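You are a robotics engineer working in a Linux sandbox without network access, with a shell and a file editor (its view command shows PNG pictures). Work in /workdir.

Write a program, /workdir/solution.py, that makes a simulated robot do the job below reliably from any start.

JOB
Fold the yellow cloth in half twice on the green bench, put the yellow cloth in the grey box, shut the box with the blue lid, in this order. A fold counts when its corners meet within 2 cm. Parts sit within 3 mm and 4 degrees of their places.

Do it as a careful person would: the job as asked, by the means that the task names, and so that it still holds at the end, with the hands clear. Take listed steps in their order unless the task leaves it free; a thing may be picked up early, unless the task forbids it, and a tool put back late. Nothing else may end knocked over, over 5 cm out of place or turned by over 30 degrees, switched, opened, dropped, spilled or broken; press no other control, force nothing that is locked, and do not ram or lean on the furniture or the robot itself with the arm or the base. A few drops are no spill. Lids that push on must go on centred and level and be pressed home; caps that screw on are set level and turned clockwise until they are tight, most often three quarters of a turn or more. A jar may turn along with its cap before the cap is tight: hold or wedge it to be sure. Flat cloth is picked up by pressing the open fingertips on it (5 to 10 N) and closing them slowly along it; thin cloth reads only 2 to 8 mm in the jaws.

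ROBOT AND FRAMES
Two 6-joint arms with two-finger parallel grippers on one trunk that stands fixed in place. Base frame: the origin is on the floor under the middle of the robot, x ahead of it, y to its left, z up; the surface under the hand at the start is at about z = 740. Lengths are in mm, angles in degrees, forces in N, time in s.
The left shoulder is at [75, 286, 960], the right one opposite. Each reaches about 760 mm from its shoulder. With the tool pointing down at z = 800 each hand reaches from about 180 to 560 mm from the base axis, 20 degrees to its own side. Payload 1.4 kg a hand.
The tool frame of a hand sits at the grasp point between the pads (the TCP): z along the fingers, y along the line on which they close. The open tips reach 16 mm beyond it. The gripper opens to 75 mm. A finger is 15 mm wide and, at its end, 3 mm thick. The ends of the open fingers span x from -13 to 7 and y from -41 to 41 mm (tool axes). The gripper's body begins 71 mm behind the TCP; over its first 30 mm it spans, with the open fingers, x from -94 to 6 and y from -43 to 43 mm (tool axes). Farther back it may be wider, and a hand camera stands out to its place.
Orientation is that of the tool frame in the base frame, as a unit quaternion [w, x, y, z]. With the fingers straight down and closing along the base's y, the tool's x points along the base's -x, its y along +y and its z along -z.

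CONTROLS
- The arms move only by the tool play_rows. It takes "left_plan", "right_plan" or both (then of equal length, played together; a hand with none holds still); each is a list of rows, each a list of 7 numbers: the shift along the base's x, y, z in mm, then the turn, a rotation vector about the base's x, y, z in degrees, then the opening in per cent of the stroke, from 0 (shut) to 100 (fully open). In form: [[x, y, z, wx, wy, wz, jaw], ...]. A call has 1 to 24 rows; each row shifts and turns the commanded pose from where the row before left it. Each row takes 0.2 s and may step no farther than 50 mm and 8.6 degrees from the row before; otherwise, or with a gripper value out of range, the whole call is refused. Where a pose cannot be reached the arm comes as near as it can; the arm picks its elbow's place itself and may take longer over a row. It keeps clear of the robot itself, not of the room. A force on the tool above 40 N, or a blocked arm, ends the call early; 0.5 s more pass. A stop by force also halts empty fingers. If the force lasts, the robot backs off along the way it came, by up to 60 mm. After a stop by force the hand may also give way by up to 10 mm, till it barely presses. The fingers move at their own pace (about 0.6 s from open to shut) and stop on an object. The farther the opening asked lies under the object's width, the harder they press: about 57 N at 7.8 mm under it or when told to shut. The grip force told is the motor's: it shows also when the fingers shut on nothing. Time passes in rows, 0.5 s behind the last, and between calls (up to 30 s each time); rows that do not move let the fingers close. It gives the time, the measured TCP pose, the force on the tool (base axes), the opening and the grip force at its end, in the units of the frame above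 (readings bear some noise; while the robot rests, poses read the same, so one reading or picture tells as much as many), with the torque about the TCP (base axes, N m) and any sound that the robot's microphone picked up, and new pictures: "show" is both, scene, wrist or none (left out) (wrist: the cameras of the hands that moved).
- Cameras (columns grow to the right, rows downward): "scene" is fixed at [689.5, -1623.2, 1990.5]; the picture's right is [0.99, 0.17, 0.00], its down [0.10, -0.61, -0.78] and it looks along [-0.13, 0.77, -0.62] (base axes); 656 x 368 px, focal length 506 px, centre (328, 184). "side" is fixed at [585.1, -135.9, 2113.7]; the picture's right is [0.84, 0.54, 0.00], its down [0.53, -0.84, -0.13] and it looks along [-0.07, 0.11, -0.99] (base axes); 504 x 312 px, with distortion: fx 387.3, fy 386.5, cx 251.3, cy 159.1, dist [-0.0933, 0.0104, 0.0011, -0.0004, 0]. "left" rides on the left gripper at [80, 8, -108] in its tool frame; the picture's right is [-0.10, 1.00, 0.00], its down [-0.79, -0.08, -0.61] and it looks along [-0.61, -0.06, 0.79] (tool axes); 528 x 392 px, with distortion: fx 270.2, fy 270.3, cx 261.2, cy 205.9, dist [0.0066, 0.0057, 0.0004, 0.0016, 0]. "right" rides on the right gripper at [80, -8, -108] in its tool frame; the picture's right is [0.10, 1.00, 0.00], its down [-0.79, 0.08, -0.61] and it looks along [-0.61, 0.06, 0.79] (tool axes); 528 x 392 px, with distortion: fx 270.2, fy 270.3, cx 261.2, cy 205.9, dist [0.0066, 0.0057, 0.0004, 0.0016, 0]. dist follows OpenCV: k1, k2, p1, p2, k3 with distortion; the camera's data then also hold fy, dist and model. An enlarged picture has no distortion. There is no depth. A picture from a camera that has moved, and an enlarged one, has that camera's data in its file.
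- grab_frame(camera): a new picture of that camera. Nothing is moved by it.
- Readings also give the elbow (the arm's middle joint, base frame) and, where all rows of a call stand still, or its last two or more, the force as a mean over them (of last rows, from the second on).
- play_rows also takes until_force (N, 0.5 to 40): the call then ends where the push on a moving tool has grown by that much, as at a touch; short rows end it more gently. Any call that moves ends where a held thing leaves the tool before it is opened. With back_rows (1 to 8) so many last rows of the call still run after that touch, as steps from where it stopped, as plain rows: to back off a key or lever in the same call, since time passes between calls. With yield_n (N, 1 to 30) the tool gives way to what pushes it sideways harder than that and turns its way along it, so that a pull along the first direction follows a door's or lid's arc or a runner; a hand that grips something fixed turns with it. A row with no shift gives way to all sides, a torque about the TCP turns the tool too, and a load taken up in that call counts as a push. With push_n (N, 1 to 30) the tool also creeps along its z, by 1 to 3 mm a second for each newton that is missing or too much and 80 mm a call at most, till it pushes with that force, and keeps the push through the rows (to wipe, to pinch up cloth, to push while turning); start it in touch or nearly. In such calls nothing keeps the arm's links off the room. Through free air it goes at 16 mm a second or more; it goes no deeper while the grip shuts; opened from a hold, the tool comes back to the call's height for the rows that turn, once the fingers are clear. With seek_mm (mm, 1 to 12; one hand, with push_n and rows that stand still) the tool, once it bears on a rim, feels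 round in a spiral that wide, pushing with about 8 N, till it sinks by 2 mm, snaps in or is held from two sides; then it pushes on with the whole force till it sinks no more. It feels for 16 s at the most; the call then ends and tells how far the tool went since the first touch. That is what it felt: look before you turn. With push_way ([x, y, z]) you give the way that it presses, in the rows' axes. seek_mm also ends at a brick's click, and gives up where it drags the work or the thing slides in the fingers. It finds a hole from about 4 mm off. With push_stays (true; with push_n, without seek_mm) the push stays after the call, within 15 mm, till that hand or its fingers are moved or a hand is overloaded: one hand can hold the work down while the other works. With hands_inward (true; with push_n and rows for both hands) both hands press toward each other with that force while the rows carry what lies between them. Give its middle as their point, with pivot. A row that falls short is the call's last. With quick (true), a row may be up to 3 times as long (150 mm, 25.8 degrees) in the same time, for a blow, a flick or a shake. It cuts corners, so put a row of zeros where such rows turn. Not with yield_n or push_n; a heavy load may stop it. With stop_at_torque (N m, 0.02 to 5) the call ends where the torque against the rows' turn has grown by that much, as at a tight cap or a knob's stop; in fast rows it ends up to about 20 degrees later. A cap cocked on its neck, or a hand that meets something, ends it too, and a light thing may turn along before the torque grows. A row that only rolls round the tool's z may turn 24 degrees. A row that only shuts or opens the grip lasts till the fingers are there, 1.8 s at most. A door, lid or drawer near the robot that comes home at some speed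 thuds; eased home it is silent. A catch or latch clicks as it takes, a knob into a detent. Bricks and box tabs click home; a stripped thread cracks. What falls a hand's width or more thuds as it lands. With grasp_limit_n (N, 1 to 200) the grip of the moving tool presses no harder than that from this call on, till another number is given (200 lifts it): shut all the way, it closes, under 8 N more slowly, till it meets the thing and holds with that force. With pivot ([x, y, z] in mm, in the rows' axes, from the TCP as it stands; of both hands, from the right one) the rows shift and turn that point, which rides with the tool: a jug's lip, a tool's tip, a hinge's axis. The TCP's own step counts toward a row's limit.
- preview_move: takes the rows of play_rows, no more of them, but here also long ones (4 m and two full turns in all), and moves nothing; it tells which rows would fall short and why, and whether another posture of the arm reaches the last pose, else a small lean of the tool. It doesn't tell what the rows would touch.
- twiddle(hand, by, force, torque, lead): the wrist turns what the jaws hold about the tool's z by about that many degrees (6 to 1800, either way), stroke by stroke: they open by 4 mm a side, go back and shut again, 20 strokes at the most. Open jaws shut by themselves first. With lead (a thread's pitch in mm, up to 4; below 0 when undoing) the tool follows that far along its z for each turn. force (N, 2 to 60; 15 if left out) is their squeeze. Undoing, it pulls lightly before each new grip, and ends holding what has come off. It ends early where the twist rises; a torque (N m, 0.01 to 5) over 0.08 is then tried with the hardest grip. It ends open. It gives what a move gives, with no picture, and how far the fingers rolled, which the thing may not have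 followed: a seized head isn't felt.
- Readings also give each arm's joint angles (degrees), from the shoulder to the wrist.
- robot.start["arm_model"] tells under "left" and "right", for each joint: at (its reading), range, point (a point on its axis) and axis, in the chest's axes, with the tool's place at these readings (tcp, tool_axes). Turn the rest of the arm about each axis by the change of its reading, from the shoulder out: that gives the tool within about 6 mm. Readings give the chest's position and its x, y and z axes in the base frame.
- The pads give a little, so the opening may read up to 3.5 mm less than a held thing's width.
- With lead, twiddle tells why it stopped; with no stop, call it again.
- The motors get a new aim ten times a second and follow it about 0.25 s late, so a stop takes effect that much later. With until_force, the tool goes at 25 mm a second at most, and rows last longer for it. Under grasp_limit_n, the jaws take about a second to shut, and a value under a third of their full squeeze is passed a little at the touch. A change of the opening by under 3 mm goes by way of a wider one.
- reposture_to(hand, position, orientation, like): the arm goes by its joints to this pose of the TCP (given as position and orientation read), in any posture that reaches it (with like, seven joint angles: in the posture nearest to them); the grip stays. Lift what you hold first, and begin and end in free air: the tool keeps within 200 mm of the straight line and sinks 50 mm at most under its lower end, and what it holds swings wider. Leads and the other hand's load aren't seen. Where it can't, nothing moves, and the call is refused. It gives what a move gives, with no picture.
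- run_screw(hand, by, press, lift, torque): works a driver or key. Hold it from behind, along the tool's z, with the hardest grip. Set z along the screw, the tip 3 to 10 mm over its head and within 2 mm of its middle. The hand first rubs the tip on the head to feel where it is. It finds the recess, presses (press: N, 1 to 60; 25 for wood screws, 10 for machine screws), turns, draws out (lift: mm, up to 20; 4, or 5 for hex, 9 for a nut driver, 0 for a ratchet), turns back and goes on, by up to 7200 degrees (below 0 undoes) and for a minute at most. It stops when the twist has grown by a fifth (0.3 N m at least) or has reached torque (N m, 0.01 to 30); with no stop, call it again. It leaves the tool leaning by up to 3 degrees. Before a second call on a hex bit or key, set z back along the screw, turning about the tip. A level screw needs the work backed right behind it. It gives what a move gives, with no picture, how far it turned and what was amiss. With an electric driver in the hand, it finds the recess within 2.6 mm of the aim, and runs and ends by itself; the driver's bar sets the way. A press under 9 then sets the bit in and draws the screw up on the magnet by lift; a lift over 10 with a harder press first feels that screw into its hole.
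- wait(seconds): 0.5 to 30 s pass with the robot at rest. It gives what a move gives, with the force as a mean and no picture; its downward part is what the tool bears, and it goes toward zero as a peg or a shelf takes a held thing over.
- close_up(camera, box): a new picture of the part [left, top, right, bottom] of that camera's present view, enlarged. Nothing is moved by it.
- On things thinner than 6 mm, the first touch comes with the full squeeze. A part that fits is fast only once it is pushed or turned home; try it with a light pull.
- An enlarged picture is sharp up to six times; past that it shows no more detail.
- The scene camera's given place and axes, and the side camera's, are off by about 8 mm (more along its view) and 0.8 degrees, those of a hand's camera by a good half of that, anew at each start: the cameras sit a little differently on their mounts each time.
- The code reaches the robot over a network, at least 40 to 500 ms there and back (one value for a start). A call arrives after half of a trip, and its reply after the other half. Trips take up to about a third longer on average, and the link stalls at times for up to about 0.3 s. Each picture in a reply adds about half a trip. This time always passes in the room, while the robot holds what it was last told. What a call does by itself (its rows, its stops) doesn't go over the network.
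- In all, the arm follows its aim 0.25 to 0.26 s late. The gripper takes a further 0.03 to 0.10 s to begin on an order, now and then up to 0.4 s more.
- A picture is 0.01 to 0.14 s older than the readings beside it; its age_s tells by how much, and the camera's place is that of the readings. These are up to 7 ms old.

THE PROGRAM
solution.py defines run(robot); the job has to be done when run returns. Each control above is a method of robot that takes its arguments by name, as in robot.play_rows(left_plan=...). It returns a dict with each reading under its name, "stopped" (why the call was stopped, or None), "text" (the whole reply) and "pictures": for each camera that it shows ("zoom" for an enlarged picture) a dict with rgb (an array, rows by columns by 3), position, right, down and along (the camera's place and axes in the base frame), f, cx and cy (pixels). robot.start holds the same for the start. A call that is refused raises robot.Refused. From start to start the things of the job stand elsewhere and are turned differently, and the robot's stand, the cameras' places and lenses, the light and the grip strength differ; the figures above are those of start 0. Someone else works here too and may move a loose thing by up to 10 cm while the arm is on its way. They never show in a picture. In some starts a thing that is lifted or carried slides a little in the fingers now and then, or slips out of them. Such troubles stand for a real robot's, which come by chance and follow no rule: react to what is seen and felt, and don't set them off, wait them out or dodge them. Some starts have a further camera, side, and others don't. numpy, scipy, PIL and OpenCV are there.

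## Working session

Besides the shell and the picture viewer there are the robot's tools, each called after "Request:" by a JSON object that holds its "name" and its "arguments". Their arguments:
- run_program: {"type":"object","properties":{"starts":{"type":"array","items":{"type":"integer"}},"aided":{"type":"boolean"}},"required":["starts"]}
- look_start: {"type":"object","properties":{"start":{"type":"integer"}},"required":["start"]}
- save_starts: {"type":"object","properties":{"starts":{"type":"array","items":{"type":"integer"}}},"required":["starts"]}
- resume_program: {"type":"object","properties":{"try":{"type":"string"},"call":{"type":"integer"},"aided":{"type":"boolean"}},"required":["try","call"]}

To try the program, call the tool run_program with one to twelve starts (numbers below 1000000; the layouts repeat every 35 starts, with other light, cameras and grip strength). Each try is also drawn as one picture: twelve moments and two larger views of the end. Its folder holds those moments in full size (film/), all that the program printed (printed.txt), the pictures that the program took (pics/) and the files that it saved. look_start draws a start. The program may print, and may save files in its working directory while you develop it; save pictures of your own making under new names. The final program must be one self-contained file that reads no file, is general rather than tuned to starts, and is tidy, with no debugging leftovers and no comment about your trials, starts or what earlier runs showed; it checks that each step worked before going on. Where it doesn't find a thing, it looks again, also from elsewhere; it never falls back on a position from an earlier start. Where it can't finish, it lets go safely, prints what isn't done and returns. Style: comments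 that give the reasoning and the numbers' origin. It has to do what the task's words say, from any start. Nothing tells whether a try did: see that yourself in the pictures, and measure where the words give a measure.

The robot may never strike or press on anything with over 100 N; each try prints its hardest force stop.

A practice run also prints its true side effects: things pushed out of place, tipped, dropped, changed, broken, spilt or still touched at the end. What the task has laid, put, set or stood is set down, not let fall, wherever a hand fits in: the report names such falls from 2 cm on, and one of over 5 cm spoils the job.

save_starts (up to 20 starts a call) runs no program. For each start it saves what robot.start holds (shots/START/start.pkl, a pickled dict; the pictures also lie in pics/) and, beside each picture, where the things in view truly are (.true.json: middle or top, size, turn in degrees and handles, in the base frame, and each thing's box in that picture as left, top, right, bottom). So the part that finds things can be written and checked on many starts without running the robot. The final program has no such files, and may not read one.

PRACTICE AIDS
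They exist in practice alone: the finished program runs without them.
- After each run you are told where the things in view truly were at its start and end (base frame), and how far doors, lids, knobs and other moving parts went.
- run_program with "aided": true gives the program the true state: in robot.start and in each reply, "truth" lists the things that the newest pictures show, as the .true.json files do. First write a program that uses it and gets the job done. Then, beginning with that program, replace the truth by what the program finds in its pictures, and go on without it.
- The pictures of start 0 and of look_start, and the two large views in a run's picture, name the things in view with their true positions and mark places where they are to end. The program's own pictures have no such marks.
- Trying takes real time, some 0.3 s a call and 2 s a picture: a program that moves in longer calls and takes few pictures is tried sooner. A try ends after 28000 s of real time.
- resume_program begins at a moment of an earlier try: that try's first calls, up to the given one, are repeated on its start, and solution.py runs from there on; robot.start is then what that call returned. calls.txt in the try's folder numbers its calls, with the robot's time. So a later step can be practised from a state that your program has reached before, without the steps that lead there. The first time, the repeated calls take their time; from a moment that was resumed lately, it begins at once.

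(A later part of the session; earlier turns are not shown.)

```bash
cd /workdir && cat src/dbg.py dev/wrap.py dev/e.py dev/x.sh dev/l.sh && cat src/d_lid.py
```

```text
import pickle, builtins, time
np.set_printoptions(precision=1,suppress=True,linewidth=220,legacy='1.25')
_LOG=open('log.txt','w'); _N=[0]; _T={}
def note(*a): builtins.print(*[round(float(x),2) if isinstance(x,(float,np.floating)) else x for x in a],file=_LOG,flush=True)
def keep(rgb,tag):
    _N[0]+=1; cv2.imwrite(f'z{_N[0]:02d}_{tag}.png',rgb[...,::-1])
def show(rig,tag,arms=None,goal=None):
    for a in arms or rig.arms:
        g=''
        if goal: G=goal[a]; g=('err',a.tip()-G[0],turn_vector(a.pose()[1]@G[1].T))
        note(tag,a.name[0],rig.reply['time_s'],a.tip(),*g,'F',a.force,'w',a.width)
def truth(rig,tag):
    r=rig.robot.grab_frame(camera='right')
    for t in r.get('truth',[]):
        if t['name'] in('blue lid','grey box'): note('  truth',tag,t['name'],t['centre'],t['yaw'],t['tilt'],t['foot_top_z'])
def draw(rig,views,sheet,tag,marks=(),size=220):
    c=sheet.middle; g=np.stack(np.meshgrid(np.arange(size,-size,-1.),np.arange(size,-size,-1.),2.0,indexing='ij'),-1)[:,:,0]+c
    for v in views:
        px=v.pixels(g).reshape(2*size,2*size,2).astype(np.float32)
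        im=cv2.remap(v.rgb,px[...,0],px[...,1],cv2.INTER_CUBIC)
        P=lambda p:(int(size-(p[1]-c[1])),int(size-(p[0]-c[0])))
        for k in range(4):
            for t in np.linspace(0,1,21): cv2.circle(im,P(sheet.on_edge(k,t)),1,(255,0,0),-1)
        for m in marks: cv2.circle(im,P(m),3,(0,0,255),-1)
        keep(im,tag+'_'+(v.arm.name[0] if v.arm else 'f'))
class Counter:
    def __init__(s,robot): s._r=robot; s.n=0; s.t=0
    def __getattr__(s,k):
        v=getattr(s._r,k)
        if callable(v) and k!='Refused':
            def f(**kw):
                s.n+=1; r=v(**kw); s.t=r.get('time_s',s.t)
                for t in r.get('truth',[]):
                    if 'centre' in t:
                        o=_T.get(t['name'])
                        if o is None or np.linalg.norm(np.array(o)-t['centre'])>(1.5 if t['name']=='grey box' else 8):
                            note('  [moved]',s.n,s.t,t['name'],t['centre'],t.get('yaw','')); _T[t['name']]=t['centre']
                snd=[l for l in r.get('text','').split('\n') if 'sound' in l or 'heard' in l]
                if snd: note('  [sound]',s.n,s.t,snd)
                return r
            return f
        return v
def begin(rig):
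    rig.start0=rig.robot.start; rig.robot=Counter(rig.robot); note('cameras',rig.fixed)
LAYOUTS={0: [379.0, -26.0, 392.0, 344.0], 1: [479.0, -72.0, 436.0, 246.0], 2: [447.0, -26.0, 412.0, 326.0], 3: [392.0, 21.0, 432.0, 356.0], 4: [375.0, 2.0, 519.0, 420.0], 5: [485.0, -31.0, 489.0, 315.0], 6: [558.0, -131.0, 626.0, 242.0], 7: [515.0, -38.0, 479.0, 251.0], 8: [514.0, -42.0, 570.0, 317.0], 9: [396.0, -46.0, 459.0, 301.0], 10: [380.0, -56.0, 454.0, 301.0], 11: [448.0, -67.0, 377.0, 327.0], 12: [458.0, -19.0, 472.0, 371.0], 13: [426.0, -17.0, 504.0, 355.0], 14: [416.0, -40.0, 440.0, 389.0], 15: [434.0, -15.0, 448.0, 346.0], 16: [424.0, -136.0, 404.0, 256.0], 17: [499.0, -89.0, 532.0, 323.0], 18: [547.0, -85.0, 544.0, 221.0], 19: [464.0, -10.0, 498.0, 382.0], 20: [449.0, 33.0, 538.0, 372.0], 21: [493.0, -42.0, 443.0, 329.0], 22: [412.0, -37.0, 371.0, 266.0], 23: [369.0, -37.0, 507.0, 324.0], 24: [454.0, -19.0, 629.0, 313.0], 25: [417.0, -14.0, 407.0, 409.0], 26: [469.0, -140.0, 509.0, 220.0], 27: [583.0, 47.0, 559.0, 362.0], 28: [524.0, 39.0, 567.0, 370.0], 29: [447.0, -70.0, 516.0, 322.0], 30: [489.0, -28.0, 411.0, 296.0], 31: [427.0, -10.0, 512.0, 299.0], 32: [478.0, -69.0, 513.0, 307.0], 33: [400.0, 29.0, 527.0, 418.0], 34: [455.0, -25.0, 583.0, 277.0]}
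_E=[]
def which(robot):
    if 'truth' not in robot.start: return -1
    t={k['name']:k for k in robot.start['truth']}; c=[*t['yellow cloth']['centre'][:2],*t['blue lid']['centre'][:2]]
    return min(LAYOUTS,key=lambda n:np.abs(np.array(LAYOUTS[n])-c).sum())
def rect(rig,arm,C,u,w,half,step,z=3,sharp=True):
    """rectified close-up round C; picture up = u, picture left = w"""
    v=View(rig.start0['pictures'][arm.name],arm); px=v.pixels([C+a*half*u+b*half*w for a in(-1,1) for b in(-1,1)])
    box=np.r_[np.maximum(px.min(0)-2,0),np.minimum(px.max(0)+2,[528,392])].astype(int).tolist(); n=int(2*half/step)
    if box[2]-box[0]<12 or box[3]-box[1]<12: return np.zeros((n,n,3),np.uint8)
    z_=View(rig.robot.close_up(camera=arm.name,box=box)['pictures']['zoom'],arm)
    ax=half-step*np.arange(n); g=C+ax[:,None,None]*u+ax[None,:,None]*w+z*UP
    px=z_.pixels(g).reshape(n,n,2).astype(np.float32); im=cv2.remap(z_.rgb,px[...,0],px[...,1],cv2.INTER_CUBIC)
    im=np.clip(im.astype(np.float32)*2.4-1.4*cv2.GaussianBlur(im,(0,0),5),0,255).astype(np.uint8)
    for a in np.arange(5,2*half,10):
        for b in np.arange(5,2*half,10): i,j=int(a/step),int(b/step); im[i:i+2,j:j+2]=(255,0,0)
    return im
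def ev_add(im):
    _E.append(cv2.resize(im,(int(300*im.shape[1]/im.shape[0]),300),interpolation=cv2.INTER_AREA)); cv2.imwrite('ev.png',np.hstack(_E)[...,::-1])
def cz(rig,arm,C,mm):
    v=View(rig.start0['pictures'][arm.name],arm); c=v.pixels(C)[0]; r=mm*v.focal/np.linalg.norm(C-v.place)
    box=[int(max(0,c[0]-r)),int(max(0,c[1]-r)),int(min(528,c[0]+r)),int(min(392,c[1]+r))]
    if box[2]-box[0]<12 or box[3]-box[1]<12: return ev_add(np.zeros((300,300,3),np.uint8))
    pic=rig.robot.close_up(camera=arm.name,box=box)['pictures']['zoom']; im=pic['rgb']; w=View(pic,arm)
    im=np.clip(im.astype(np.float32)*2.4-1.4*cv2.GaussianBlur(im,(0,0),5),0,255).astype(np.uint8)
    L=int(20*w.focal/np.linalg.norm(C-w.place)); im[-14:-10,10:10+L]=(255,0,0); ev_add(im)
def overhead(rig,M,tag):
    p=rig.start0['pictures']['side']; c=View(p).pixels(M)[0]; r=135*p['f']/np.linalg.norm(M-p['position'])
    v=View(rig.robot.close_up(camera='side',box=[int(c[0]-r),int(c[1]-r),int(c[0]+r),int(c[1]+r)])['pictures']['zoom'])
    ax=110-.5*np.arange(440); g=M+ax[:,None,None]*AHEAD+ax[None,:,None]*heading(90)+8*UP
    px=v.pixels(g).reshape(440,440,2).astype(np.float32); cv2.imwrite(f'o_{tag}.png',cv2.remap(v.rgb,px[...,0],px[...,1],cv2.INTER_CUBIC)[...,::-1])
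def low_view(rig,a,C,direction,dist=170,high=85,mm=42):
    best=None
    for dd in (0,8,16,24,32):
      d=direction+dd*(1 if direction<-90 else 0)*a.side
      for yaw in d+np.array([0,15,-15,25,-25,32,-32]):
        for tilt in (30,20,38,10,0):
            rot=hand_axes(yaw,tilt); cam=C*[1,1,0]+UP*(rig.bench+high)-dist*heading(d); tip=cam+rot@(TIP-a.mount[0])
            if tip[2]<rig.bench+32: cam=cam+UP*(rig.bench+32-tip[2]); tip=cam+rot@(TIP-a.mount[0])
            l=(C-cam)@(rot@a.mount[1]); u,v=l[:2]/l[2]
            if l[2]>0 and abs(u)<.72 and -.55<v<.1 and a.reaches(tip,rot,4):
                c=dd*2+cam[2]-rig.bench-high
                if best is None or c<best[0]: best=c,tip,rot
    if best is None: return ev_add(np.zeros((300,450,3),np.uint8))
    g={a:best[1:]}; rig.travel(raised(g,50),75); rig.move([g],90)
    v=View(rig.start0['pictures'][a.name],a); c=v.pixels(C+10*UP)[0]; r=mm*v.focal/((C-v.place)@v.axes[:,2])*1.2
    box=[int(max(0,c[0]-r)),int(max(0,c[1]-r)),int(min(528,c[0]+r)),int(min(392,c[1]+r))]
    w=View(rig.robot.close_up(camera=a.name,box=box)['pictures']['zoom'],a)
    s=unit(C+10*UP-w.place); R=unit(np.cross(s,UP)); U=np.cross(R,s); st=.18
    g_=C+10*UP+(mm-st*np.arange(int(2*mm/st)))[None,:,None]*-R+(27-st*np.arange(300))[:,None,None]*U
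    px=w.pixels(g_).reshape(*g_.shape[:2],2).astype(np.float32); im=cv2.remap(w.rgb,px[...,0],px[...,1],cv2.INTER_CUBIC)
    im=np.clip(im.astype(np.float32)*2.6-1.6*cv2.GaussianBlur(im,(0,0),6),0,255).astype(np.uint8)
    for k in range(0,im.shape[1]-2,1):
        if int(k*st/10)!=int((k+1)*st/10): im[-12:,k:k+2]=(255,0,0); im[:6,k:k+2]=(255,0,0)
    cv2.putText(im,f'{bearing(s):.0f} {np.degrees(np.arcsin(-s[2])):.0f}',(im.shape[1]-90,24),0,.6,(255,255,255),1)
    ev_add(im); rig.move([raised(g,60)],90)
def over_tile(rig,M,u,w,half=32,step=.4):
    p=rig.start0['pictures']['side']; c=View(p).pixels(M)[0]; r=80*p['f']/np.linalg.norm(M-p['position'])
    v=View(rig.robot.close_up(camera='side',box=[int(c[0]-r),int(c[1]-r),int(c[0]+r),int(c[1]+r)])['pictures']['zoom'])
    G=lambda M,h,st:(M+(h-st*np.arange(int(2*h/st)))[:,None,None]*u+(h-st*np.arange(int(2*h/st)))[None,:,None]*w+3*UP)
    g=G(M,55,1.); y=v.at(v.yellow,v.pixels(g)).reshape(g.shape[:2]); pts=g[y]
    if len(pts): M=M+(np.percentile((pts-M)@u,99)-14)*u+(np.percentile((pts-M)@w,99)-14)*w
    g=G(M,half,step); px=v.pixels(g).reshape(*g.shape[:2],2).astype(np.float32); im=cv2.remap(v.rgb,px[...,0],px[...,1],cv2.INTER_CUBIC)
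    return np.clip(im*3.5-2.5*cv2.GaussianBlur(im,(0,0),4),0,255).astype(np.uint8)
def tz(rig, arm, C=None, mm=42):
    C = arm.tip() * [1, 1, 0] + (rig.bench + 8) * UP if C is None else C
    v=View(rig.start0['pictures'][arm.name],arm); c=v.pixels(C)[0]; r=mm*v.focal/((C-v.place)@v.axes[:,2])
    pic=rig.robot.close_up(camera=arm.name,box=[int(max(0,c[0]-r)),int(max(0,c[1]-r*.75)),int(min(528,c[0]+r)),int(min(392,c[1]+r*.75))])['pictures']['zoom']; im=pic['rgb']
    im=np.clip(im.astype(np.float32)*2.6-1.6*cv2.GaussianBlur(im,(0,0),5),0,255).astype(np.uint8); ev_add(im[::-1,::-1])
def ez(rig,arm,w=95):
    v=View(rig.start0['pictures'][arm.name],arm); c=v.pixels(arm.tip())[0]
    pic=rig.robot.close_up(camera=arm.name,box=[int(c[0]-w),int(max(0,c[1]-w*1.3)),int(c[0]+w),int(min(392,c[1]+w*0.7))])['pictures']['zoom']
    ev_add(pic['rgb'])
def setup(rig):
    global P
    robot=rig.robot; begin(rig); V=VAR.get(which(robot),{}); R=np.random.default_rng(int(abs(robot.start['pictures']['scene']['position'][0])*1000)); V={**{k:v[R.integers(len(v))] for k,v in VAR.get('rand',{}).items()},**V}; P={**D,**VAR.get('all',{}),**V}; note('VAR',V)
class Done(BaseException): pass
def stage(rig,n,x): pass
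def sharp(im,s=3): return np.clip(im*3.-2.*cv2.GaussianBlur(im,(0,0),s),0,255).astype(np.uint8)
def dotted(im,n=50):
    for k in range(n//2,im.shape[0],n):
        for j in range(n//2,im.shape[1],n): im[k:k+3,j:j+3]=(255,0,0)
    return im
def whole(rig,M):
    overhead(rig,M,'e'); ev_add(sharp(cv2.imread('o_e.png')[...,::-1]))
def homes(rig): rig.swing({b:rig.home(b) for b in rig.arms})
def top_view(rig,C,yaw=30):
    a=rig.right
    rig.travel({a:viewpoint(a,C,220,yaw,-18,18)},75); rig.hold([a],[75])
    ev_add(rect(rig,a,C,AHEAD,heading(90),37.5,.25,5))
D=dict(drag1=30,push=15,down=6,toes=(32,-16),toes2=(0,0),sa=20,sb=10,slope1=-15,open1=36,offs=(0.5,-1),near=30,far=12,open2=75,drag=70,diag=0,slope=0,twist=0,slack=0,
       along=0,i=13,si=7,f=4,force=6,h=25,depth=32,steps=(0,8,7,6),all4=5.1,cross=62,end=78)
D.update(pt=(30,12),ct=24,pw=60,pw2=50,rdrag=50,top=168)
D.update(al=(0,0))
_tz=tz
def tz(*a,**k): pass
def tips_picture(flat,tips):
    im=sharp(flat).copy()
    for k in range(0,400,40):
        for j in range(0,400,40): im[k:k+2,j:j+2]=(255,0,0)
    for t in tips: cv2.circle(im,(int((t[0]+50)*4),int((t[1]+50)*4)),9,(255,255,255),1)
    im=np.ascontiguousarray(im.transpose(1,0,2)[::-1,::-1]); cv2.putText(im,f'{corner_miss(tips):.0f}',(320,385),0,.9,(0,0,0),2); ev_add(im)
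def box_tips(rig):
    a=rig.right; box,view=locate(rig,BOX,a); B=box[0]-41*UP; R=turn(UP*wrap(bearing(box[1][:,0]),90))
    rows,columns=np.nonzero(ndimage.binary_opening(view.yellow,iterations=1))
    seen=(view.on_level(np.c_[columns,rows],B[2]+4)-B)@R
    reach=seen@heading(45); top=seen[reach>np.percentile(reach,99.9)].mean(0); C=B+R@(top*[1,1,0]-[9,9,-3])
    whole_=rect(rig,a,B,R[:,0],R[:,1],105,.5)
    tips=outline_tips(rig,view_from(rig,{a:viewpoint(a,C,200,15,-14,16)})[0],C,R[:,0]); ev_add(whole_)
    note('tips box',corner_miss(tips),np.round(tips).tolist())
def strip_pic(rig,s):
    k=s.facing(heading(135)); w=s.normals[k]; al=np.cross(w,UP); homes(rig)
    p=rig.start0['pictures']['side']; M=s.middle; c=View(p).pixels(M)[0]; r=175*p['f']/np.linalg.norm(M-p['position'])
    v=View(rig.robot.close_up(camera='side',box=[int(c[0]-r),int(c[1]-r),int(c[0]+r),int(c[1]+r)])['pictures']['zoom'])
    g=M+(175-.5*np.arange(700))[:,None,None]*al+(100-.5*np.arange(400))[None,:,None]*w+3*UP
    px=v.pixels(g).reshape(700,400,2).astype(np.float32); im=sharp(cv2.remap(v.rgb,px[...,0],px[...,1],cv2.INTER_CUBIC),4); keep(im,'strip'); ev_add(im)
D.update(spin=90,toes=(16,-32),sa=-20,sb=-10,slope1=15,offs=(0,0))

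_run=run
def run(robot):
    import traceback
    try: _run(robot)
    except Done: pass
    except BaseException as e: note('TROUBLE crash',repr(e),[f'{f.name}:{f.lineno}' for f in traceback.extract_tb(e.__traceback__)][1:])
def let_go(rig): raise Done
def tz(rig,arm,C,mm):
    if arm.width<30: _tz(rig,arm,C,mm)
def stage(rig,n,s):
    if n==0 and not rig.owed: ev_add(cv2.imread(f'z{_N[0]:02d}_inspect_r.png')[...,::-1])
    if n==1: strip_pic(rig,s)
    if n==3: ev_add(rect(rig,rig.left,s+[70,70,0],AHEAD,heading(90),50,.25))
    if n==2:
        m=measure_corners(rig,s); homes(rig); whole(rig,s.middle)
        C=max(s.corners,key=lambda p:p@[1,1,0]); low_view(rig,rig.left,C,-110,150,75,32)
        raise Done
# usage: x.sh exp.py 'VAR dict'
cd /workdir; echo "VAR=$2" > dev/_p.py; cat src/a_base.py src/b_job.py src/c_cloth.py src/d_lid.py src/dbg.py dev/_p.py $1 dev/wrap.py > solution.py; python3 -m py_compile solution.py; python3 -m pyflakes solution.py 2>/dev/null | grep -v "multiple\|unused\|redefinition"; date
cd /workdir; date; n=$(ls runs | tail -1 | cut -c1-3)
for d in $(ls -dv runs/${n}_*); do echo "${d##*start}: $(grep -E "$1" $d/log.txt | grep -v 'moved. [123] ' | sed -E 's/\.0\b//g; s/array//g; s/stopped in row//; s/the commanded pose is now the measured one//' | cut -c1-${W:-150} | tr '\n' '|')"; done
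def knob_grip(lid, yaw, tilt):
    rot = turn(np.degrees(np.cross(UP, lid[1][:, 2]))) @ hand_axes(yaw, tilt)
    return lid[0] + 14.5 * lid[1][:, 2] + rot @ (TIP - [-1, 0, 7]), rot


def carried(grip, lid, goal):
    """The hand pose that brings the lid, held with this grip, to the goal."""
    change = goal[1] @ lid[1].T
    return goal[0] + change @ (grip[0] - lid[0]), change @ grip[1]


def plan_lid(arm, lid, goal, aligned):
    best = np.inf, None, None
    own = wrap(bearing(lid[1][:, 0]), 90)
    for yaw in (own + np.arange(-90, 91, 90) if aligned else np.arange(-90, 91, 15)):
        for tilt in range(5, 30 if aligned else 55, 5):
            grip = knob_grip(lid, yaw, tilt)
            for quarter in range(4):
                end = goal[0], turn(UP * 90 * quarter) @ goal[1]
                twist = abs(wrap(bearing(end[1][:, 0]) - bearing(lid[1][:, 0])))
                cost = tilt + 0.1 * twist + 0.1 * abs(yaw)
                poses = grip, carried(grip, lid, end)
                if cost < best[0] and all(arm.reaches(tip + UP * high, rot, 8.0 if tilt < 35 else 4.0)
                                          for tip, rot in poses for high in (0, 65 if aligned else 35)):
                    best = cost, (yaw, tilt), end
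    return best[1:]


def take_lid(rig, arm, lid, yaw, tilt):
    grip = {arm: knob_grip(lid, yaw, tilt)}
    rig.travel(raised(grip, 90), 55)
    rig.move([shifted(grip, 35 * UP)], 70)
    lid, sides = trace_slab([rig.look(arm)], LID, lid, [5, 5, 1, 0.3, 0.3, 3])
    if sides < 2:
        raise Trouble("the lid has been moved")
    grip = {arm: knob_grip(lid, yaw, tilt)}
    rig.move([shifted(grip, 3 * UP)], 50)
    rig.settle(grip, 1.5)
    rig.hold([arm], [40, 30, 20, 10, 10])
    show(rig, "knob", [arm], grip)  #D
    if not 15 < arm.width < 35:
        raise Trouble("the fingers missed the knob")
    in_hand = (arm.tip(), arm.pose()[1]), lid
    arm.trim = np.zeros(6)
    rig.move([shifted(grip, 20 * UP)], 40)
    return lid_in_hand(rig, arm, in_hand)


def lid_in_hand(rig, arm, in_hand):
    """Where the held lid is now; gives the hand's pose and the lid's."""
    if not 15 < arm.width < 35:
        raise Trouble("the lid slipped out of the fingers")
    hand = arm.tip(), arm.pose()[1]
    view = rig.look(arm)
    keep(view.rgb, "held"); note("expect", carried(in_hand[1], in_hand[0], hand)[0], arm.width)  #D
    lid, sides = trace_slab([view], LID, carried(in_hand[1], in_hand[0], hand), [3, 3, 1.5, 1, 1, 3])
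    return hand, lid


def release_lid(rig, arm):
    rig.hold([arm], [28, 34, 42, 50, 50])
    arm.trim = np.zeros(6)
    hand = {arm: (arm.tip(), arm.pose()[1])}
    rig.move([raised(hand, 40), raised(hand, 90)], 70)


def relay(rig, arm, lid):
    room = rig.room()
    rim = np.array([[a, b, 0] for a in (-1, 0, 1) for b in (-1, 0, 1)]) * LID.half
    sites = [np.array([x, y, rig.bench + LID.top]) for x in range(340, 500, 10) for y in range(-80, 90, 10)]
    site = min(sites, key=lambda site: 3 * max(0, 25 - room(site + rim).min()) + math.hypot(site[0] - 400, site[1]))
    grip, goal = plan_lid(arm, lid, (site, np.eye(3)), False)
    note("relay", site, grip)  #D
    if grip is None:
        raise Trouble("the lid is out of reach")
    hand, lid = take_lid(rig, arm, lid, *grip)
    over = np.r_[goal[0][:2], max(lid[0][2], goal[0][2] + 14)], goal[1]
    rig.places["lid"] = goal
    rig.move([{arm: carried(hand, lid, between(lid, over, t))} for t in (0.25, 0.5, 0.75, 1)], 100)
    hand, lid = lid_in_hand(rig, arm, (hand, lid))
    poses = {arm: carried(hand, lid, goal)}
    rig.move([shifted(poses, 3 * UP)], 40)
    rig.press(poses, 3)
    show(rig, "set", [arm], poses)  #D
    rig.move([poses], 40)
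    release_lid(rig, arm)


def put_on(rig, lid, grip, goal):
    arm = rig.right
    hand, lid = take_lid(rig, arm, lid, *grip)
    over = goal[0] + 16 * UP, goal[1]
    high = np.r_[lid[0][:2], max(lid[0][2], over[0][2])], lid[1]
    rig.move([{arm: carried(hand, lid, high)}], 60)
    rig.places["lid"] = goal
    rig.move([{arm: carried(hand, lid, between(high, over, t))} for t in (0.25, 0.5, 0.75, 1)], 100)
    hand, lid = lid_in_hand(rig, arm, (hand, lid))
    poses = {arm: carried(hand, lid, goal)}
    rig.move([shifted(poses, 10 * UP)], 30)
    rig.settle(shifted(poses, 10 * UP), 0.7)
    truth(rig, "above")  #D
    rig.press(poses, 5)
    show(rig, "seat", [arm], poses); truth(rig, "seat")  #D
    rig.press(poses, 12)
    show(rig, "home", [arm], poses); truth(rig, "home")  #D
    rig.move([poses], 40)
    release_lid(rig, arm)


def seat_miss(lid, box):
    """How far the lid is from its seat: sideways and in height (mm), turned and tipped (degrees)."""
    miss = lid[0] - box[0] - UP * LID.depth
    return (math.hypot(*miss[:2]), abs(miss[2]), abs(wrap(bearing(lid[1][:, 0]) - bearing(box[1][:, 0]), 90)),
            math.degrees(math.acos(min(1.0, lid[1][2, 2]))))


def shut(rig):
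    guess, box = rig.places["lid"], rig.places["box"]
    arm = rig.left if guess is None or guess[0][1] > 110 else rig.right
    rig.travel({other: rig.home(other) for other in rig.arms if other is not arm})
    lid = locate(rig, LID, arm, None if guess is None else guess[0][2])[0]
    note("seat miss", np.round(seat_miss(lid, box), 1))  #D
    if np.all(np.array(seat_miss(lid, box)) < [3, 3, 2, 1.5]):
        return True
    grip = None
    if arm is rig.right and lid[0][2] < rig.bench + LID.top + 5:
        box = locate(rig, BOX, arm)[0]
        grip, goal = plan_lid(arm, lid, (box[0] + UP * LID.depth, box[1]), True)
        note("put on", grip)  #D
    if grip is None:
        relay(rig, arm, lid)
    else:
        put_on(rig, lid, grip, goal)
    return False


def let_go(rig):
    """Sets down whatever the hands hold, opens them and takes them clear."""
    holding = [arm for arm in rig.arms if arm.width > max(EMPTY, arm.jaw + 1)]
    for arm in rig.arms:
        arm.trim = np.zeros(6)
    if holding:
        drop = max(0.0, min(arm.tip()[2] for arm in holding) - rig.bench - 12)
        rig.follow({arm: [(arm.command[0] - drop * UP, arm.command[1])] for arm in holding}, 40, until_force=15)
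    for arm in rig.arms:
        rig.hold([arm], [max(arm.width, jaw) for jaw in (10, 20, 30, 40, 45, 45)])
    lift = {arm: max(0.0, rig.bench + 110 - arm.tip()[2]) * UP for arm in rig.arms}
    rig.follow({arm: [(arm.command[0] + lift[arm] + [0, aside * arm.side, 0], arm.command[1]) for aside in (0, 50)] for arm in rig.arms}, 70)


def persist(rig, step, rounds):
    """Each round of a step looks first, and says so if it finds its work done; else it acts."""
    for _ in range(rounds):
        try:
            if step(rig):
                return True
        except (Trouble, rig.robot.Refused) as trouble:
            print(f"{step.__name__}: {trouble}")
            note("TROUBLE", step.__name__, trouble)  #D
            let_go(rig)
    return False


def run(robot):
    rig = Rig(robot)
    setup(rig)  #D
    steps = [(fold, 12, "fold the cloth in half twice"), (stow, 6, "put the cloth in the box"), (shut, 10, "shut the box")]
    while steps and persist(rig, *steps[0][:2]):
        steps.pop(0)
    rig.travel({arm: rig.home(arm) for arm in rig.arms})
    print("Not done: " + "; ".join(step[2] for step in steps) if steps else "Done.")
    note("END", len(steps))  #D
```

```bash
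cd /workdir && cat src/a_base.py | head -420
```

```text
import math
import re
from collections import namedtuple

import cv2
import numpy as np
from scipy import ndimage
from scipy.spatial.transform import Rotation

UP = np.array([0.0, 0.0, 1.0])
AHEAD = np.array([1.0, 0.0, 0.0])
DOWN = np.diag([-1.0, 1.0, -1.0])
JOINTS = [0, 1, 3, 4, 5, 6]
STROKE = 75.0
EMPTY = 0.8
TIP = np.array([4.0, 0.0, 16.0])
APEX = np.array([7.0, 38.5, 14.0])
STIFFNESS = np.array([80.0, 80.0, 80.0, 10.0, 10.0, 10.0])
ERROR_MEAN = np.r_[np.zeros(6), 0.04, 0.06, 0.45, np.zeros(9)]
ERROR_SIGMA = np.r_[1.5, 1.5, 1.5, 3, 3, 3, 0.03, 0.04, 0.2, 4, 4, 8, 0.5, 0.5, 0.5, 15, 15, 15]
PLAY = np.array([0.2, 0.15, 0.15, 0.25, 0.25, 0.3])
EASINGS = sorted((math.hypot(tilt, twist), tilt, twist) for tilt in range(-30, 55, 5) for twist in range(0, 40, 6))
EDGE_TERMS = 5
CELL = 4.0
GRID = np.stack(np.meshgrid(np.arange(140, 900, CELL), np.arange(-640, 640, CELL), 0.0, indexing="ij"), -1)[:, :, 0]

Slab = namedtuple("Slab", "name colour half radius depth top knob")
LID = Slab("lid", "blue", 102.0, 10.0, 3.0, 9.0, 26.0)
BOX = Slab("box", "grey", 100.0, 9.0, 45.0, 45.0, 0.0)
KNOB = 13.0
# (z, least x, greatest x, half width at the least)
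HULL = [(16, -13, 7, 0), (-12, -35, 15, 10), (-40, -60, 22, 20), (-71, -94, 30, 43), (-101, -94, 105, 43)]


class Trouble(Exception):
    """A step did not work."""


def turn(degrees):
    return cv2.Rodrigues(np.radians(np.asarray(degrees, float)))[0]


def turn_vector(matrix):
    return np.degrees(Rotation.from_matrix(matrix).as_rotvec())


def unit(v):
    return np.asarray(v, float) / np.linalg.norm(v)


def heading(degrees):
    return np.array([np.cos(np.radians(degrees)), np.sin(np.radians(degrees)), 0.0])


def bearing(v):
    return np.degrees(np.arctan2(v[1], v[0]))


def wrap(degrees, period=360.0):
    return (degrees + period / 2) % period - period / 2


def hand_axes(yaw=0.0, tilt=0.0):
    return turn([0, 0, yaw]) @ turn([0, -tilt, 0]) @ DOWN


def fit(blocks, mean, sigma, scales, first=None):
    x = np.array(mean if first is None else first, float)
    weight = 1.0 / np.asarray(sigma, float) ** 2
    for scale in scales:
        normal, slope = np.diag(weight), weight * (x - mean)
        for function, index in blocks:
            part = x[index]
            miss = function(part)
            if len(miss) == 0:
                continue
            jac = np.array([function(part + 1e-3 * e) - miss for e in np.eye(len(part))]).T / 1e-3
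            trust = 1.0 / (1.0 + (miss / scale) ** 2)
            normal[np.ix_(index, index)] += jac.T @ (jac * trust[:, None])
            slope[index] += jac.T @ (trust * miss)
        x -= np.linalg.solve(normal, slope)
    return x


class Arm:
    def __init__(self, name, start):
        self.name = name
        self.side = 1 if name == "left" else -1
        model, chest = start["arm_model"][name], np.array(start["chest position"])
        self.zero = np.array(model["at"])[JOINTS]
        self.limits = np.array(model["range"])[JOINTS]
        self.points = np.array(model["point"])[JOINTS] + chest
        self.axes = np.array([unit(a) for a in np.array(model["axis"])[JOINTS]])
        self.tool = (np.array(model["tcp"]) + chest,
                     Rotation.from_matrix(np.array(model["tool_axes"]).T).as_matrix())
        self.base = self.points[0]
        place, rot, points, _ = self.chain(np.array([0, 0, 90, 90, 90, 0]))
        self.shoulder = points[1] - self.base
        self.wrist = rot.T @ (np.array([points[5][0], place[1], points[4][2]]) - place)
        forearm = points[3] - points[2]
        self.lengths = points[2][2] - points[1][2], np.linalg.norm(forearm), points[3][2] - points[4][2]
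        self.crook = math.atan2(forearm[2], forearm[0])
        self.errors = ERROR_MEAN.copy()
        self.trim = np.zeros(6)
        self.read(start)
        self.command = self.chain(self.angles)[:2]
        self.adrift = True
        self.jaw = self.width
        place, axes = camera_pose(start["pictures"][name])
        self.mount = (self.command[1].T @ (place - self.command[0]), self.command[1].T @ axes)

    def read(self, reply):
        self.angles = np.array(reply[self.name + "_joint angles"])[JOINTS]
        self.width = reply[self.name + "_gripper_width"]
        self.force = np.array(reply.get(self.name + "_mean force", reply[self.name + "_ft_force"]))

    def chain(self, angles):
        rot, shift, points, axes = np.eye(3), np.zeros(3), [], []
        for point, axis, angle in zip(self.points, self.axes, angles - self.zero):
            points.append(rot @ point + shift)
            axes.append(rot @ axis)
            rot = rot @ turn(axis * angle)
            shift = points[-1] - rot @ point
        return rot @ self.tool[0] + shift, rot @ self.tool[1], np.array(points), np.array(axes)

    def moments(self, angles):
        place, rot, points, axes = self.chain(angles)
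        masses = [(2, points[2], 9.0), (3, points[3], 8.0), (6, place + rot @ [-40, 0, -120], 12.0)]
        return np.array([sum(np.cross(at - points[j], -UP * newtons) @ axes[j] / 1000
                             for link, at, newtons in masses if link > j) for j in (1, 2, 3)])

    def slack(self, angles, errors=None, moments=None):
        errors = self.errors if errors is None else errors
        moments = self.moments(angles) if moments is None else moments
        return errors[:6] + np.r_[0, errors[6:9] * moments, 0, 0]

    def pose(self):
        place, rot = self.chain(self.angles + self.slack(self.angles))[:2]
        return place + self.errors[15:], rot

    def tip(self):
        place, rot = self.pose()
        return place + rot @ TIP

    def lens(self, errors=None):
        errors = self.errors if errors is None else errors
        return self.mount[0] + self.mount[1] @ errors[9:12], self.mount[1] @ turn(errors[12:15])

    def camera(self, angles, errors=None, moments=None, play=0.0):
        errors = self.errors if errors is None else errors
        place, rot = self.chain(angles + self.slack(angles, errors, moments) + play)[:2]
        offset, axes = self.lens(errors)
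        return place + errors[15:] + rot @ offset, rot @ axes

    def solve(self, place, rot, margin=0.0):
        wrist = place - self.errors[15:] + rot @ self.wrist - self.base
        swing = math.atan2(wrist[1], wrist[0])
        cos, sin = math.cos(swing), math.sin(swing)
        x, _, z = (np.array([[cos, sin, 0], [-sin, cos, 0], [0, 0, 1]]) @ rot).T
        pitch = math.atan2(z[0], z[2]) % (2 * math.pi)
        level = np.array([math.cos(pitch), 0, -math.sin(pitch)])
        roll = math.atan2(x @ [-z[1] * math.sin(pitch), math.hypot(z[0], z[2]), -z[1] * math.cos(pitch)], x @ level)
        upper, fore, link = self.lengths
        out = math.hypot(wrist[0], wrist[1]) - self.shoulder[0] - link * math.sin(pitch)
        high = wrist[2] - self.shoulder[2] - link * math.cos(pitch)
        bend = (out ** 2 + high ** 2 - upper ** 2 - fore ** 2) / (2 * upper * fore)
        if abs(bend) > math.cos(math.radians(3 * margin)):
            return None
        bend = math.acos(bend)
        lift = math.atan2(out, high) - math.atan2(fore * math.sin(bend), upper + fore * math.cos(bend))
        elbow = bend + self.crook
        angles = np.degrees([-self.side * swing, lift, elbow, pitch - lift - elbow,
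                             math.pi / 2 + self.side * math.asin(z[1]), -self.side * roll])
        inside = (angles > self.limits[:, 0] + margin).all() and (angles < self.limits[:, 1] - margin).all()
        return angles if inside else None

    def reaches(self, tip, rot, margin=6.0):
        place = tip - rot @ TIP
        camera, palm = place + rot @ self.mount[0] - self.base, place - 160 * rot[:, 2]
        clear = (camera[0] > 138 or camera[2] > 50) and palm[0] > (252 if abs(palm[1]) < 200 else 225)
        return clear and self.solve(place, rot, margin) is not None

    def ease(self, tip, rot, margin=6.0):
        """The reachable axes nearest to the wanted ones, and how far they differ."""
        swing = bearing(tip - self.base)
        back = -np.sign(wrap(bearing(-rot[:, 0]) - swing))
        for cost, tilt, twist in EASINGS:
            eased = turn(heading(swing - 90) * tilt) @ turn(UP * back * twist) @ rot
            if self.reaches(tip, eased, margin):
                return eased, cost
        return rot, np.inf

    def aim(self, tip, rot):
        angles = self.solve(tip - rot @ TIP, rot)
        if angles is None:
            raise Trouble(f"the {self.name} hand cannot reach {np.round(tip)}")
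        return angles - self.slack(angles)

    def order(self, tip, rot, push=None):
        angles = self.aim(tip, rot)
        if push is not None:
            points, axes = self.chain(angles)[2:]
            angles = angles + np.degrees(np.cross(axes, tip - points) @ push / 1000 / STIFFNESS)
        return self.chain(angles + self.trim)[:2]


def camera_pose(picture):
    axes = np.c_[picture["right"], picture["down"], picture["along"]]
    return np.array(picture["position"], float), Rotation.from_matrix(axes).as_matrix()


class View:
    def __init__(self, picture, arm=None):
        self.rgb = picture["rgb"]
        self.arm = arm
        self.angles = None if arm is None else arm.angles.copy()
        self.place, self.axes = camera_pose(picture) if arm is None else arm.camera(arm.angles)
        self.focal = picture["f"]
        self.matrix = np.array([[picture["f"], 0, picture["cx"] - 0.5],
                                [0, picture.get("fy", picture["f"]), picture["cy"] - 0.5], [0, 0, 1]])
        self.dist = np.array(picture.get("dist", np.zeros(5)), float)
        hsv = cv2.cvtColor(cv2.GaussianBlur(self.rgb, (0, 0), 0.7), cv2.COLOR_RGB2HSV).astype(int)
        hue, sat, val = 2 * hsv[..., 0], hsv[..., 1], hsv[..., 2]
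        self.yellow = (hue > 32) & (hue < 70) & (sat > 145) & (val > 35)
        self.green = (hue > 80) & (hue < 190) & (sat > 45) & (val > 18)
        self.blue = (hue > 205) & (hue < 250) & (sat > 80) & (val > 40)
        self.grey = (sat < 60) & (val > 55) & ~self.green

    def rays(self, pixels):
        if len(pixels) == 0:
            return np.zeros((0, 3))
        flat = cv2.undistortPoints(np.array(pixels, float).reshape(-1, 1, 2), self.matrix, self.dist)
        return np.c_[flat.reshape(-1, 2), np.ones(len(pixels))]

    def on_level(self, pixels, z):
        rays = self.rays(pixels) @ self.axes.T
        return self.place + rays * ((z - self.place[2]) / np.minimum(rays[:, 2:], -1e-3))

    def pixels(self, points):
        local = (np.asarray(points, float).reshape(-1, 3) - self.place) @ self.axes
        flat = local[:, :2] / np.maximum(local[:, 2:], 1e-6)
        ahead = (local[:, 2] > 1) & (np.abs(flat).max(axis=1) < 1.5)
        x, y = np.where(ahead[:, None], flat, 0.0).T
        k1, k2, p1, p2, k3 = self.dist
        r2 = x * x + y * y
        radial = 1 + r2 * (k1 + r2 * (k2 + r2 * k3))
        bent = np.c_[x * radial + 2 * p1 * x * y + p2 * (r2 + 2 * x * x),
                     y * radial + p1 * (r2 + 2 * y * y) + 2 * p2 * x * y]
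        return np.where(ahead[:, None], bent * np.diag(self.matrix)[:2] + self.matrix[:2, 2], -1e4)

    def at(self, image, pixels, order=0):
        pixels = np.asarray(pixels)
        return ndimage.map_coordinates(image, [pixels[..., 1], pixels[..., 0]], order=order)

    def border(self, mask, outside, shade, every=5):
        """Sub-pixel points where the mask meets the outside mask."""
        labels, _ = ndimage.label(mask)
        mask = mask & (np.bincount(labels.ravel())[labels] > 300)
        contours = cv2.findContours(mask.astype(np.uint8), cv2.RETR_EXTERNAL, cv2.CHAIN_APPROX_NONE)[0]
        if not contours:
            return np.zeros((0, 2))
        pixels = np.vstack([c[::every, 0] for c in contours])
        pixels = pixels[((pixels > 6) & (pixels < np.array(mask.shape[::-1]) - 7)).all(axis=1)]
        slope = np.dstack(np.gradient(cv2.GaussianBlur(mask.astype(np.float32), (0, 0), 2))[::-1])
        out = -slope[pixels[:, 1], pixels[:, 0]]
        out /= np.linalg.norm(out, axis=1, keepdims=True) + 1e-9
        keep = self.at(outside, pixels + 5 * out) & self.at(outside, pixels + 3 * out)
        pixels, out = pixels[keep], out[keep]
        steps = np.arange(-4, 4.01, 0.25)
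        profile = self.at(shade, pixels[:, None] + steps[:, None] * out[:, None], 1)
        high, low = profile[:, :4].mean(axis=1), profile[:, -4:].mean(axis=1)
        share = np.clip((profile - low[:, None]) / (high - low + 1e-6)[:, None], 0, 1)
        return pixels + out * (0.25 * share.sum(axis=1) - 4.125)[:, None]

    def yellowness(self):
        return self.rgb.astype(np.float32) @ np.float32([1.0, 0.3, -0.8])

    def rim(self, colour):
        rgb = self.rgb.astype(np.float32)
        return self.border(getattr(self, colour), self.green, rgb @ np.float32([0.5, -1.0, 0.5]), 3)

    def cloth_border(self, every=5):
        return self.border(self.yellow, self.green, self.yellowness(), every)


def finger_apexes(view):
    """Pixels of the two finger ends, each only where cloth lies behind it."""
    arm, found = view.arm, {}
    shade = view.yellowness()
    for sign in (1, -1):
        local = (APEX * [1, sign, 1] - arm.mount[0]) @ arm.mount[1]
        u, v = np.round(view.matrix @ local / local[2])[:2].astype(int)
        left, top = u - 40, v - 35
        patch, cloth = shade[top:v + 35, left:u + 40], view.yellow[top:v + 35, left:u + 40]
        if cloth.mean() < 0.3:
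            continue
        bright, dark = np.median(patch[cloth]), np.percentile(patch, 2)
        fine = cv2.resize(patch, None, fx=4, fy=4, interpolation=cv2.INTER_LINEAR)
        labels, _ = ndimage.label(fine < (bright + dark) / 2)
        lowest = labels[-1][labels[-1] > 0]
        if len(lowest) == 0:
            continue
        rows, columns = np.nonzero(labels == np.bincount(lowest).argmax())
        end = rows < rows.min() + 8
        apex = np.array([left + (columns[end].mean() + 0.5) / 4 - 0.5, top + rows.min() / 4 - 0.5])
        around = np.linspace(np.pi, 2 * np.pi, 9)
        if rows.min() > 8 and np.ptp(columns[end]) < 40 and view.at(
                view.yellow, apex + 6 * np.c_[np.cos(around), np.sin(around)]).all():
            found[sign] = apex
    return found


def outline_miss(points, corners, bows):
    nearest, miss, normals = np.full(len(points), 1e9), np.zeros(len(points)), np.zeros((len(points), 2))
    for k in range(4):
        edge = corners[(k + 1) % 4] - corners[k]
        length = np.linalg.norm(edge)
        normal = np.array([edge[1], -edge[0]]) / length
        along = (points - corners[k]) @ edge / length ** 2
        within = np.clip(along, 0, 1)
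        off = (points - corners[k]) @ normal - np.sin(np.pi * np.outer(within, 1 + np.arange(EDGE_TERMS))) @ bows[k]
        distance = np.hypot(off, (along - within) * length)
        closer = distance < nearest
        nearest[closer], miss[closer], normals[closer] = distance[closer], np.copysign(distance, off)[closer], normal
    return miss, normals


def find_cloth(views, bench):
    """Rough corners, anticlockwise, from a vote of all views on a grid over the bench."""
    votes = 0
    for view in views:
        pixels = view.pixels(GRID + UP * bench)
        votes = votes + view.at(view.yellow, pixels).astype(int) - view.at(view.green, pixels)
    labels, count = ndimage.label(ndimage.binary_opening(votes.reshape(GRID.shape[:2]) > 0, iterations=2))
    if count == 0:
        return None
    cells = GRID[labels == 1 + np.bincount(labels.ravel())[1:].argmax()][:, :2]
    corners = cv2.boxPoints(cv2.minAreaRect(cells.astype(np.float32))).astype(float)
    corners = corners[np.argsort([bearing(c) for c in corners - corners.mean(axis=0)])]
    return np.c_[corners, np.full(4, bench)]


class Sheet:
    """The outline of the cloth as it lies: four corners, anticlockwise, and four wavy edges."""

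    def __init__(self, corners, bows):
        self.corners, self.bows = corners, bows
        self.middle = corners.mean(axis=0)
        self.edges = np.roll(corners, -1, axis=0) - corners
        self.lengths = np.linalg.norm(self.edges, axis=1)
        self.normals = np.cross(self.edges, UP) / self.lengths[:, None]

    def facing(self, way):
        return int(np.argmax(self.normals @ way))

    def on_edge(self, k, share=0.5):
        bow = self.bows[k] @ np.sin(np.pi * share * (1 + np.arange(EDGE_TERMS)))
        return self.corners[k] + share * self.edges[k] + bow * self.normals[k]


def trace_sheet(views, bench, thickness, guess=None):
    corners = find_cloth(views, bench) if guess is None else guess
    if corners is None:
        return None
    points, weights = [], []
    for view in views:
        seen = view.on_level(view.cloth_border(4), bench + 2)
        sight = seen - view.place
        normals = outline_miss(seen[:, :2], corners[:, :2], np.zeros((4, EDGE_TERMS)))[1]
        slope = (sight[:, :2] * normals).sum(axis=1) / -sight[:, 2]
        hidden = thickness * np.maximum(slope, 0)
        points.append(seen[:, :2] - normals * hidden[:, None] / 2)
        weights.append(1 / np.hypot(np.linalg.norm(sight, axis=1) / 250 * np.hypot(1, slope), hidden / 2))
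    points, weights = np.vstack(points), np.concatenate(weights)
    near = np.abs(outline_miss(points, corners[:, :2], np.zeros((4, EDGE_TERMS)))[0]) < 45
    points, weights = points[near], weights[near]

    def miss(x):
        return outline_miss(points, x[:8].reshape(4, 2), x[8:].reshape(4, -1))[0] * weights

    x = fit([(miss, np.arange(8 + 4 * EDGE_TERMS))], np.r_[corners[:, :2].ravel(), np.zeros(4 * EDGE_TERMS)],
            np.r_[np.full(8, 10.0), np.tile(4.0 / (1 + np.arange(EDGE_TERMS)), 4)], [20, 10, 6, 4, 3, 3])
    sheet = Sheet(np.c_[x[:8].reshape(4, 2), np.full(4, bench)], x[8:].reshape(4, -1))
    sheet.points = points
    return sheet


def calibrate(arms, views, corners, bench, bench_sigma=3.0):
    shape = 9 + 4 * EDGE_TERMS
    mean = [np.r_[corners[:, :2].ravel(), bench, np.zeros(4 * EDGE_TERMS)]]
    sigma = [np.r_[np.full(8, 50.0), bench_sigma, np.tile(10.0 / (1 + np.arange(EDGE_TERMS)), 4)]]
    own, blocks, edges = {}, [], []
    for arm in arms:
        own[arm] = sum(map(len, mean)) + np.arange(len(ERROR_MEAN))
        mean.append(ERROR_MEAN)
        sigma.append(ERROR_SIGMA)

    def edge_block(view, rays, moments):
        cameras = {}

        def miss(x):
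            key = x[shape:].tobytes()
            if key not in cameras:
                cameras[key] = view.arm.camera(view.angles, x[shape:-6], moments, x[-6:])
            place, axes = cameras[key]
            ways = rays @ axes.T
            depth = (x[8] + 1.5 - place[2]) / np.minimum(ways[:, 2], -0.05)
            off, normals = outline_miss(place[:2] + ways[:, :2] * depth[:, None],
                                        x[:8].reshape(4, 2), x[9:shape].reshape(4, -1))
            slant = np.abs(ways[:, 2]) / np.hypot(ways[:, 2], (ways[:, :2] * normals).sum(axis=1))
            return off * slant * view.focal / depth / 0.7
        return miss

    def apex_block(view, sign, ray):
        def miss(x):
            offset, axes = view.arm.lens(x)
            local = (APEX * [1, sign, 1] - offset) @ axes
            return (local[:2] / local[2] - ray[:2]) * view.focal / 0.7
        return miss
```

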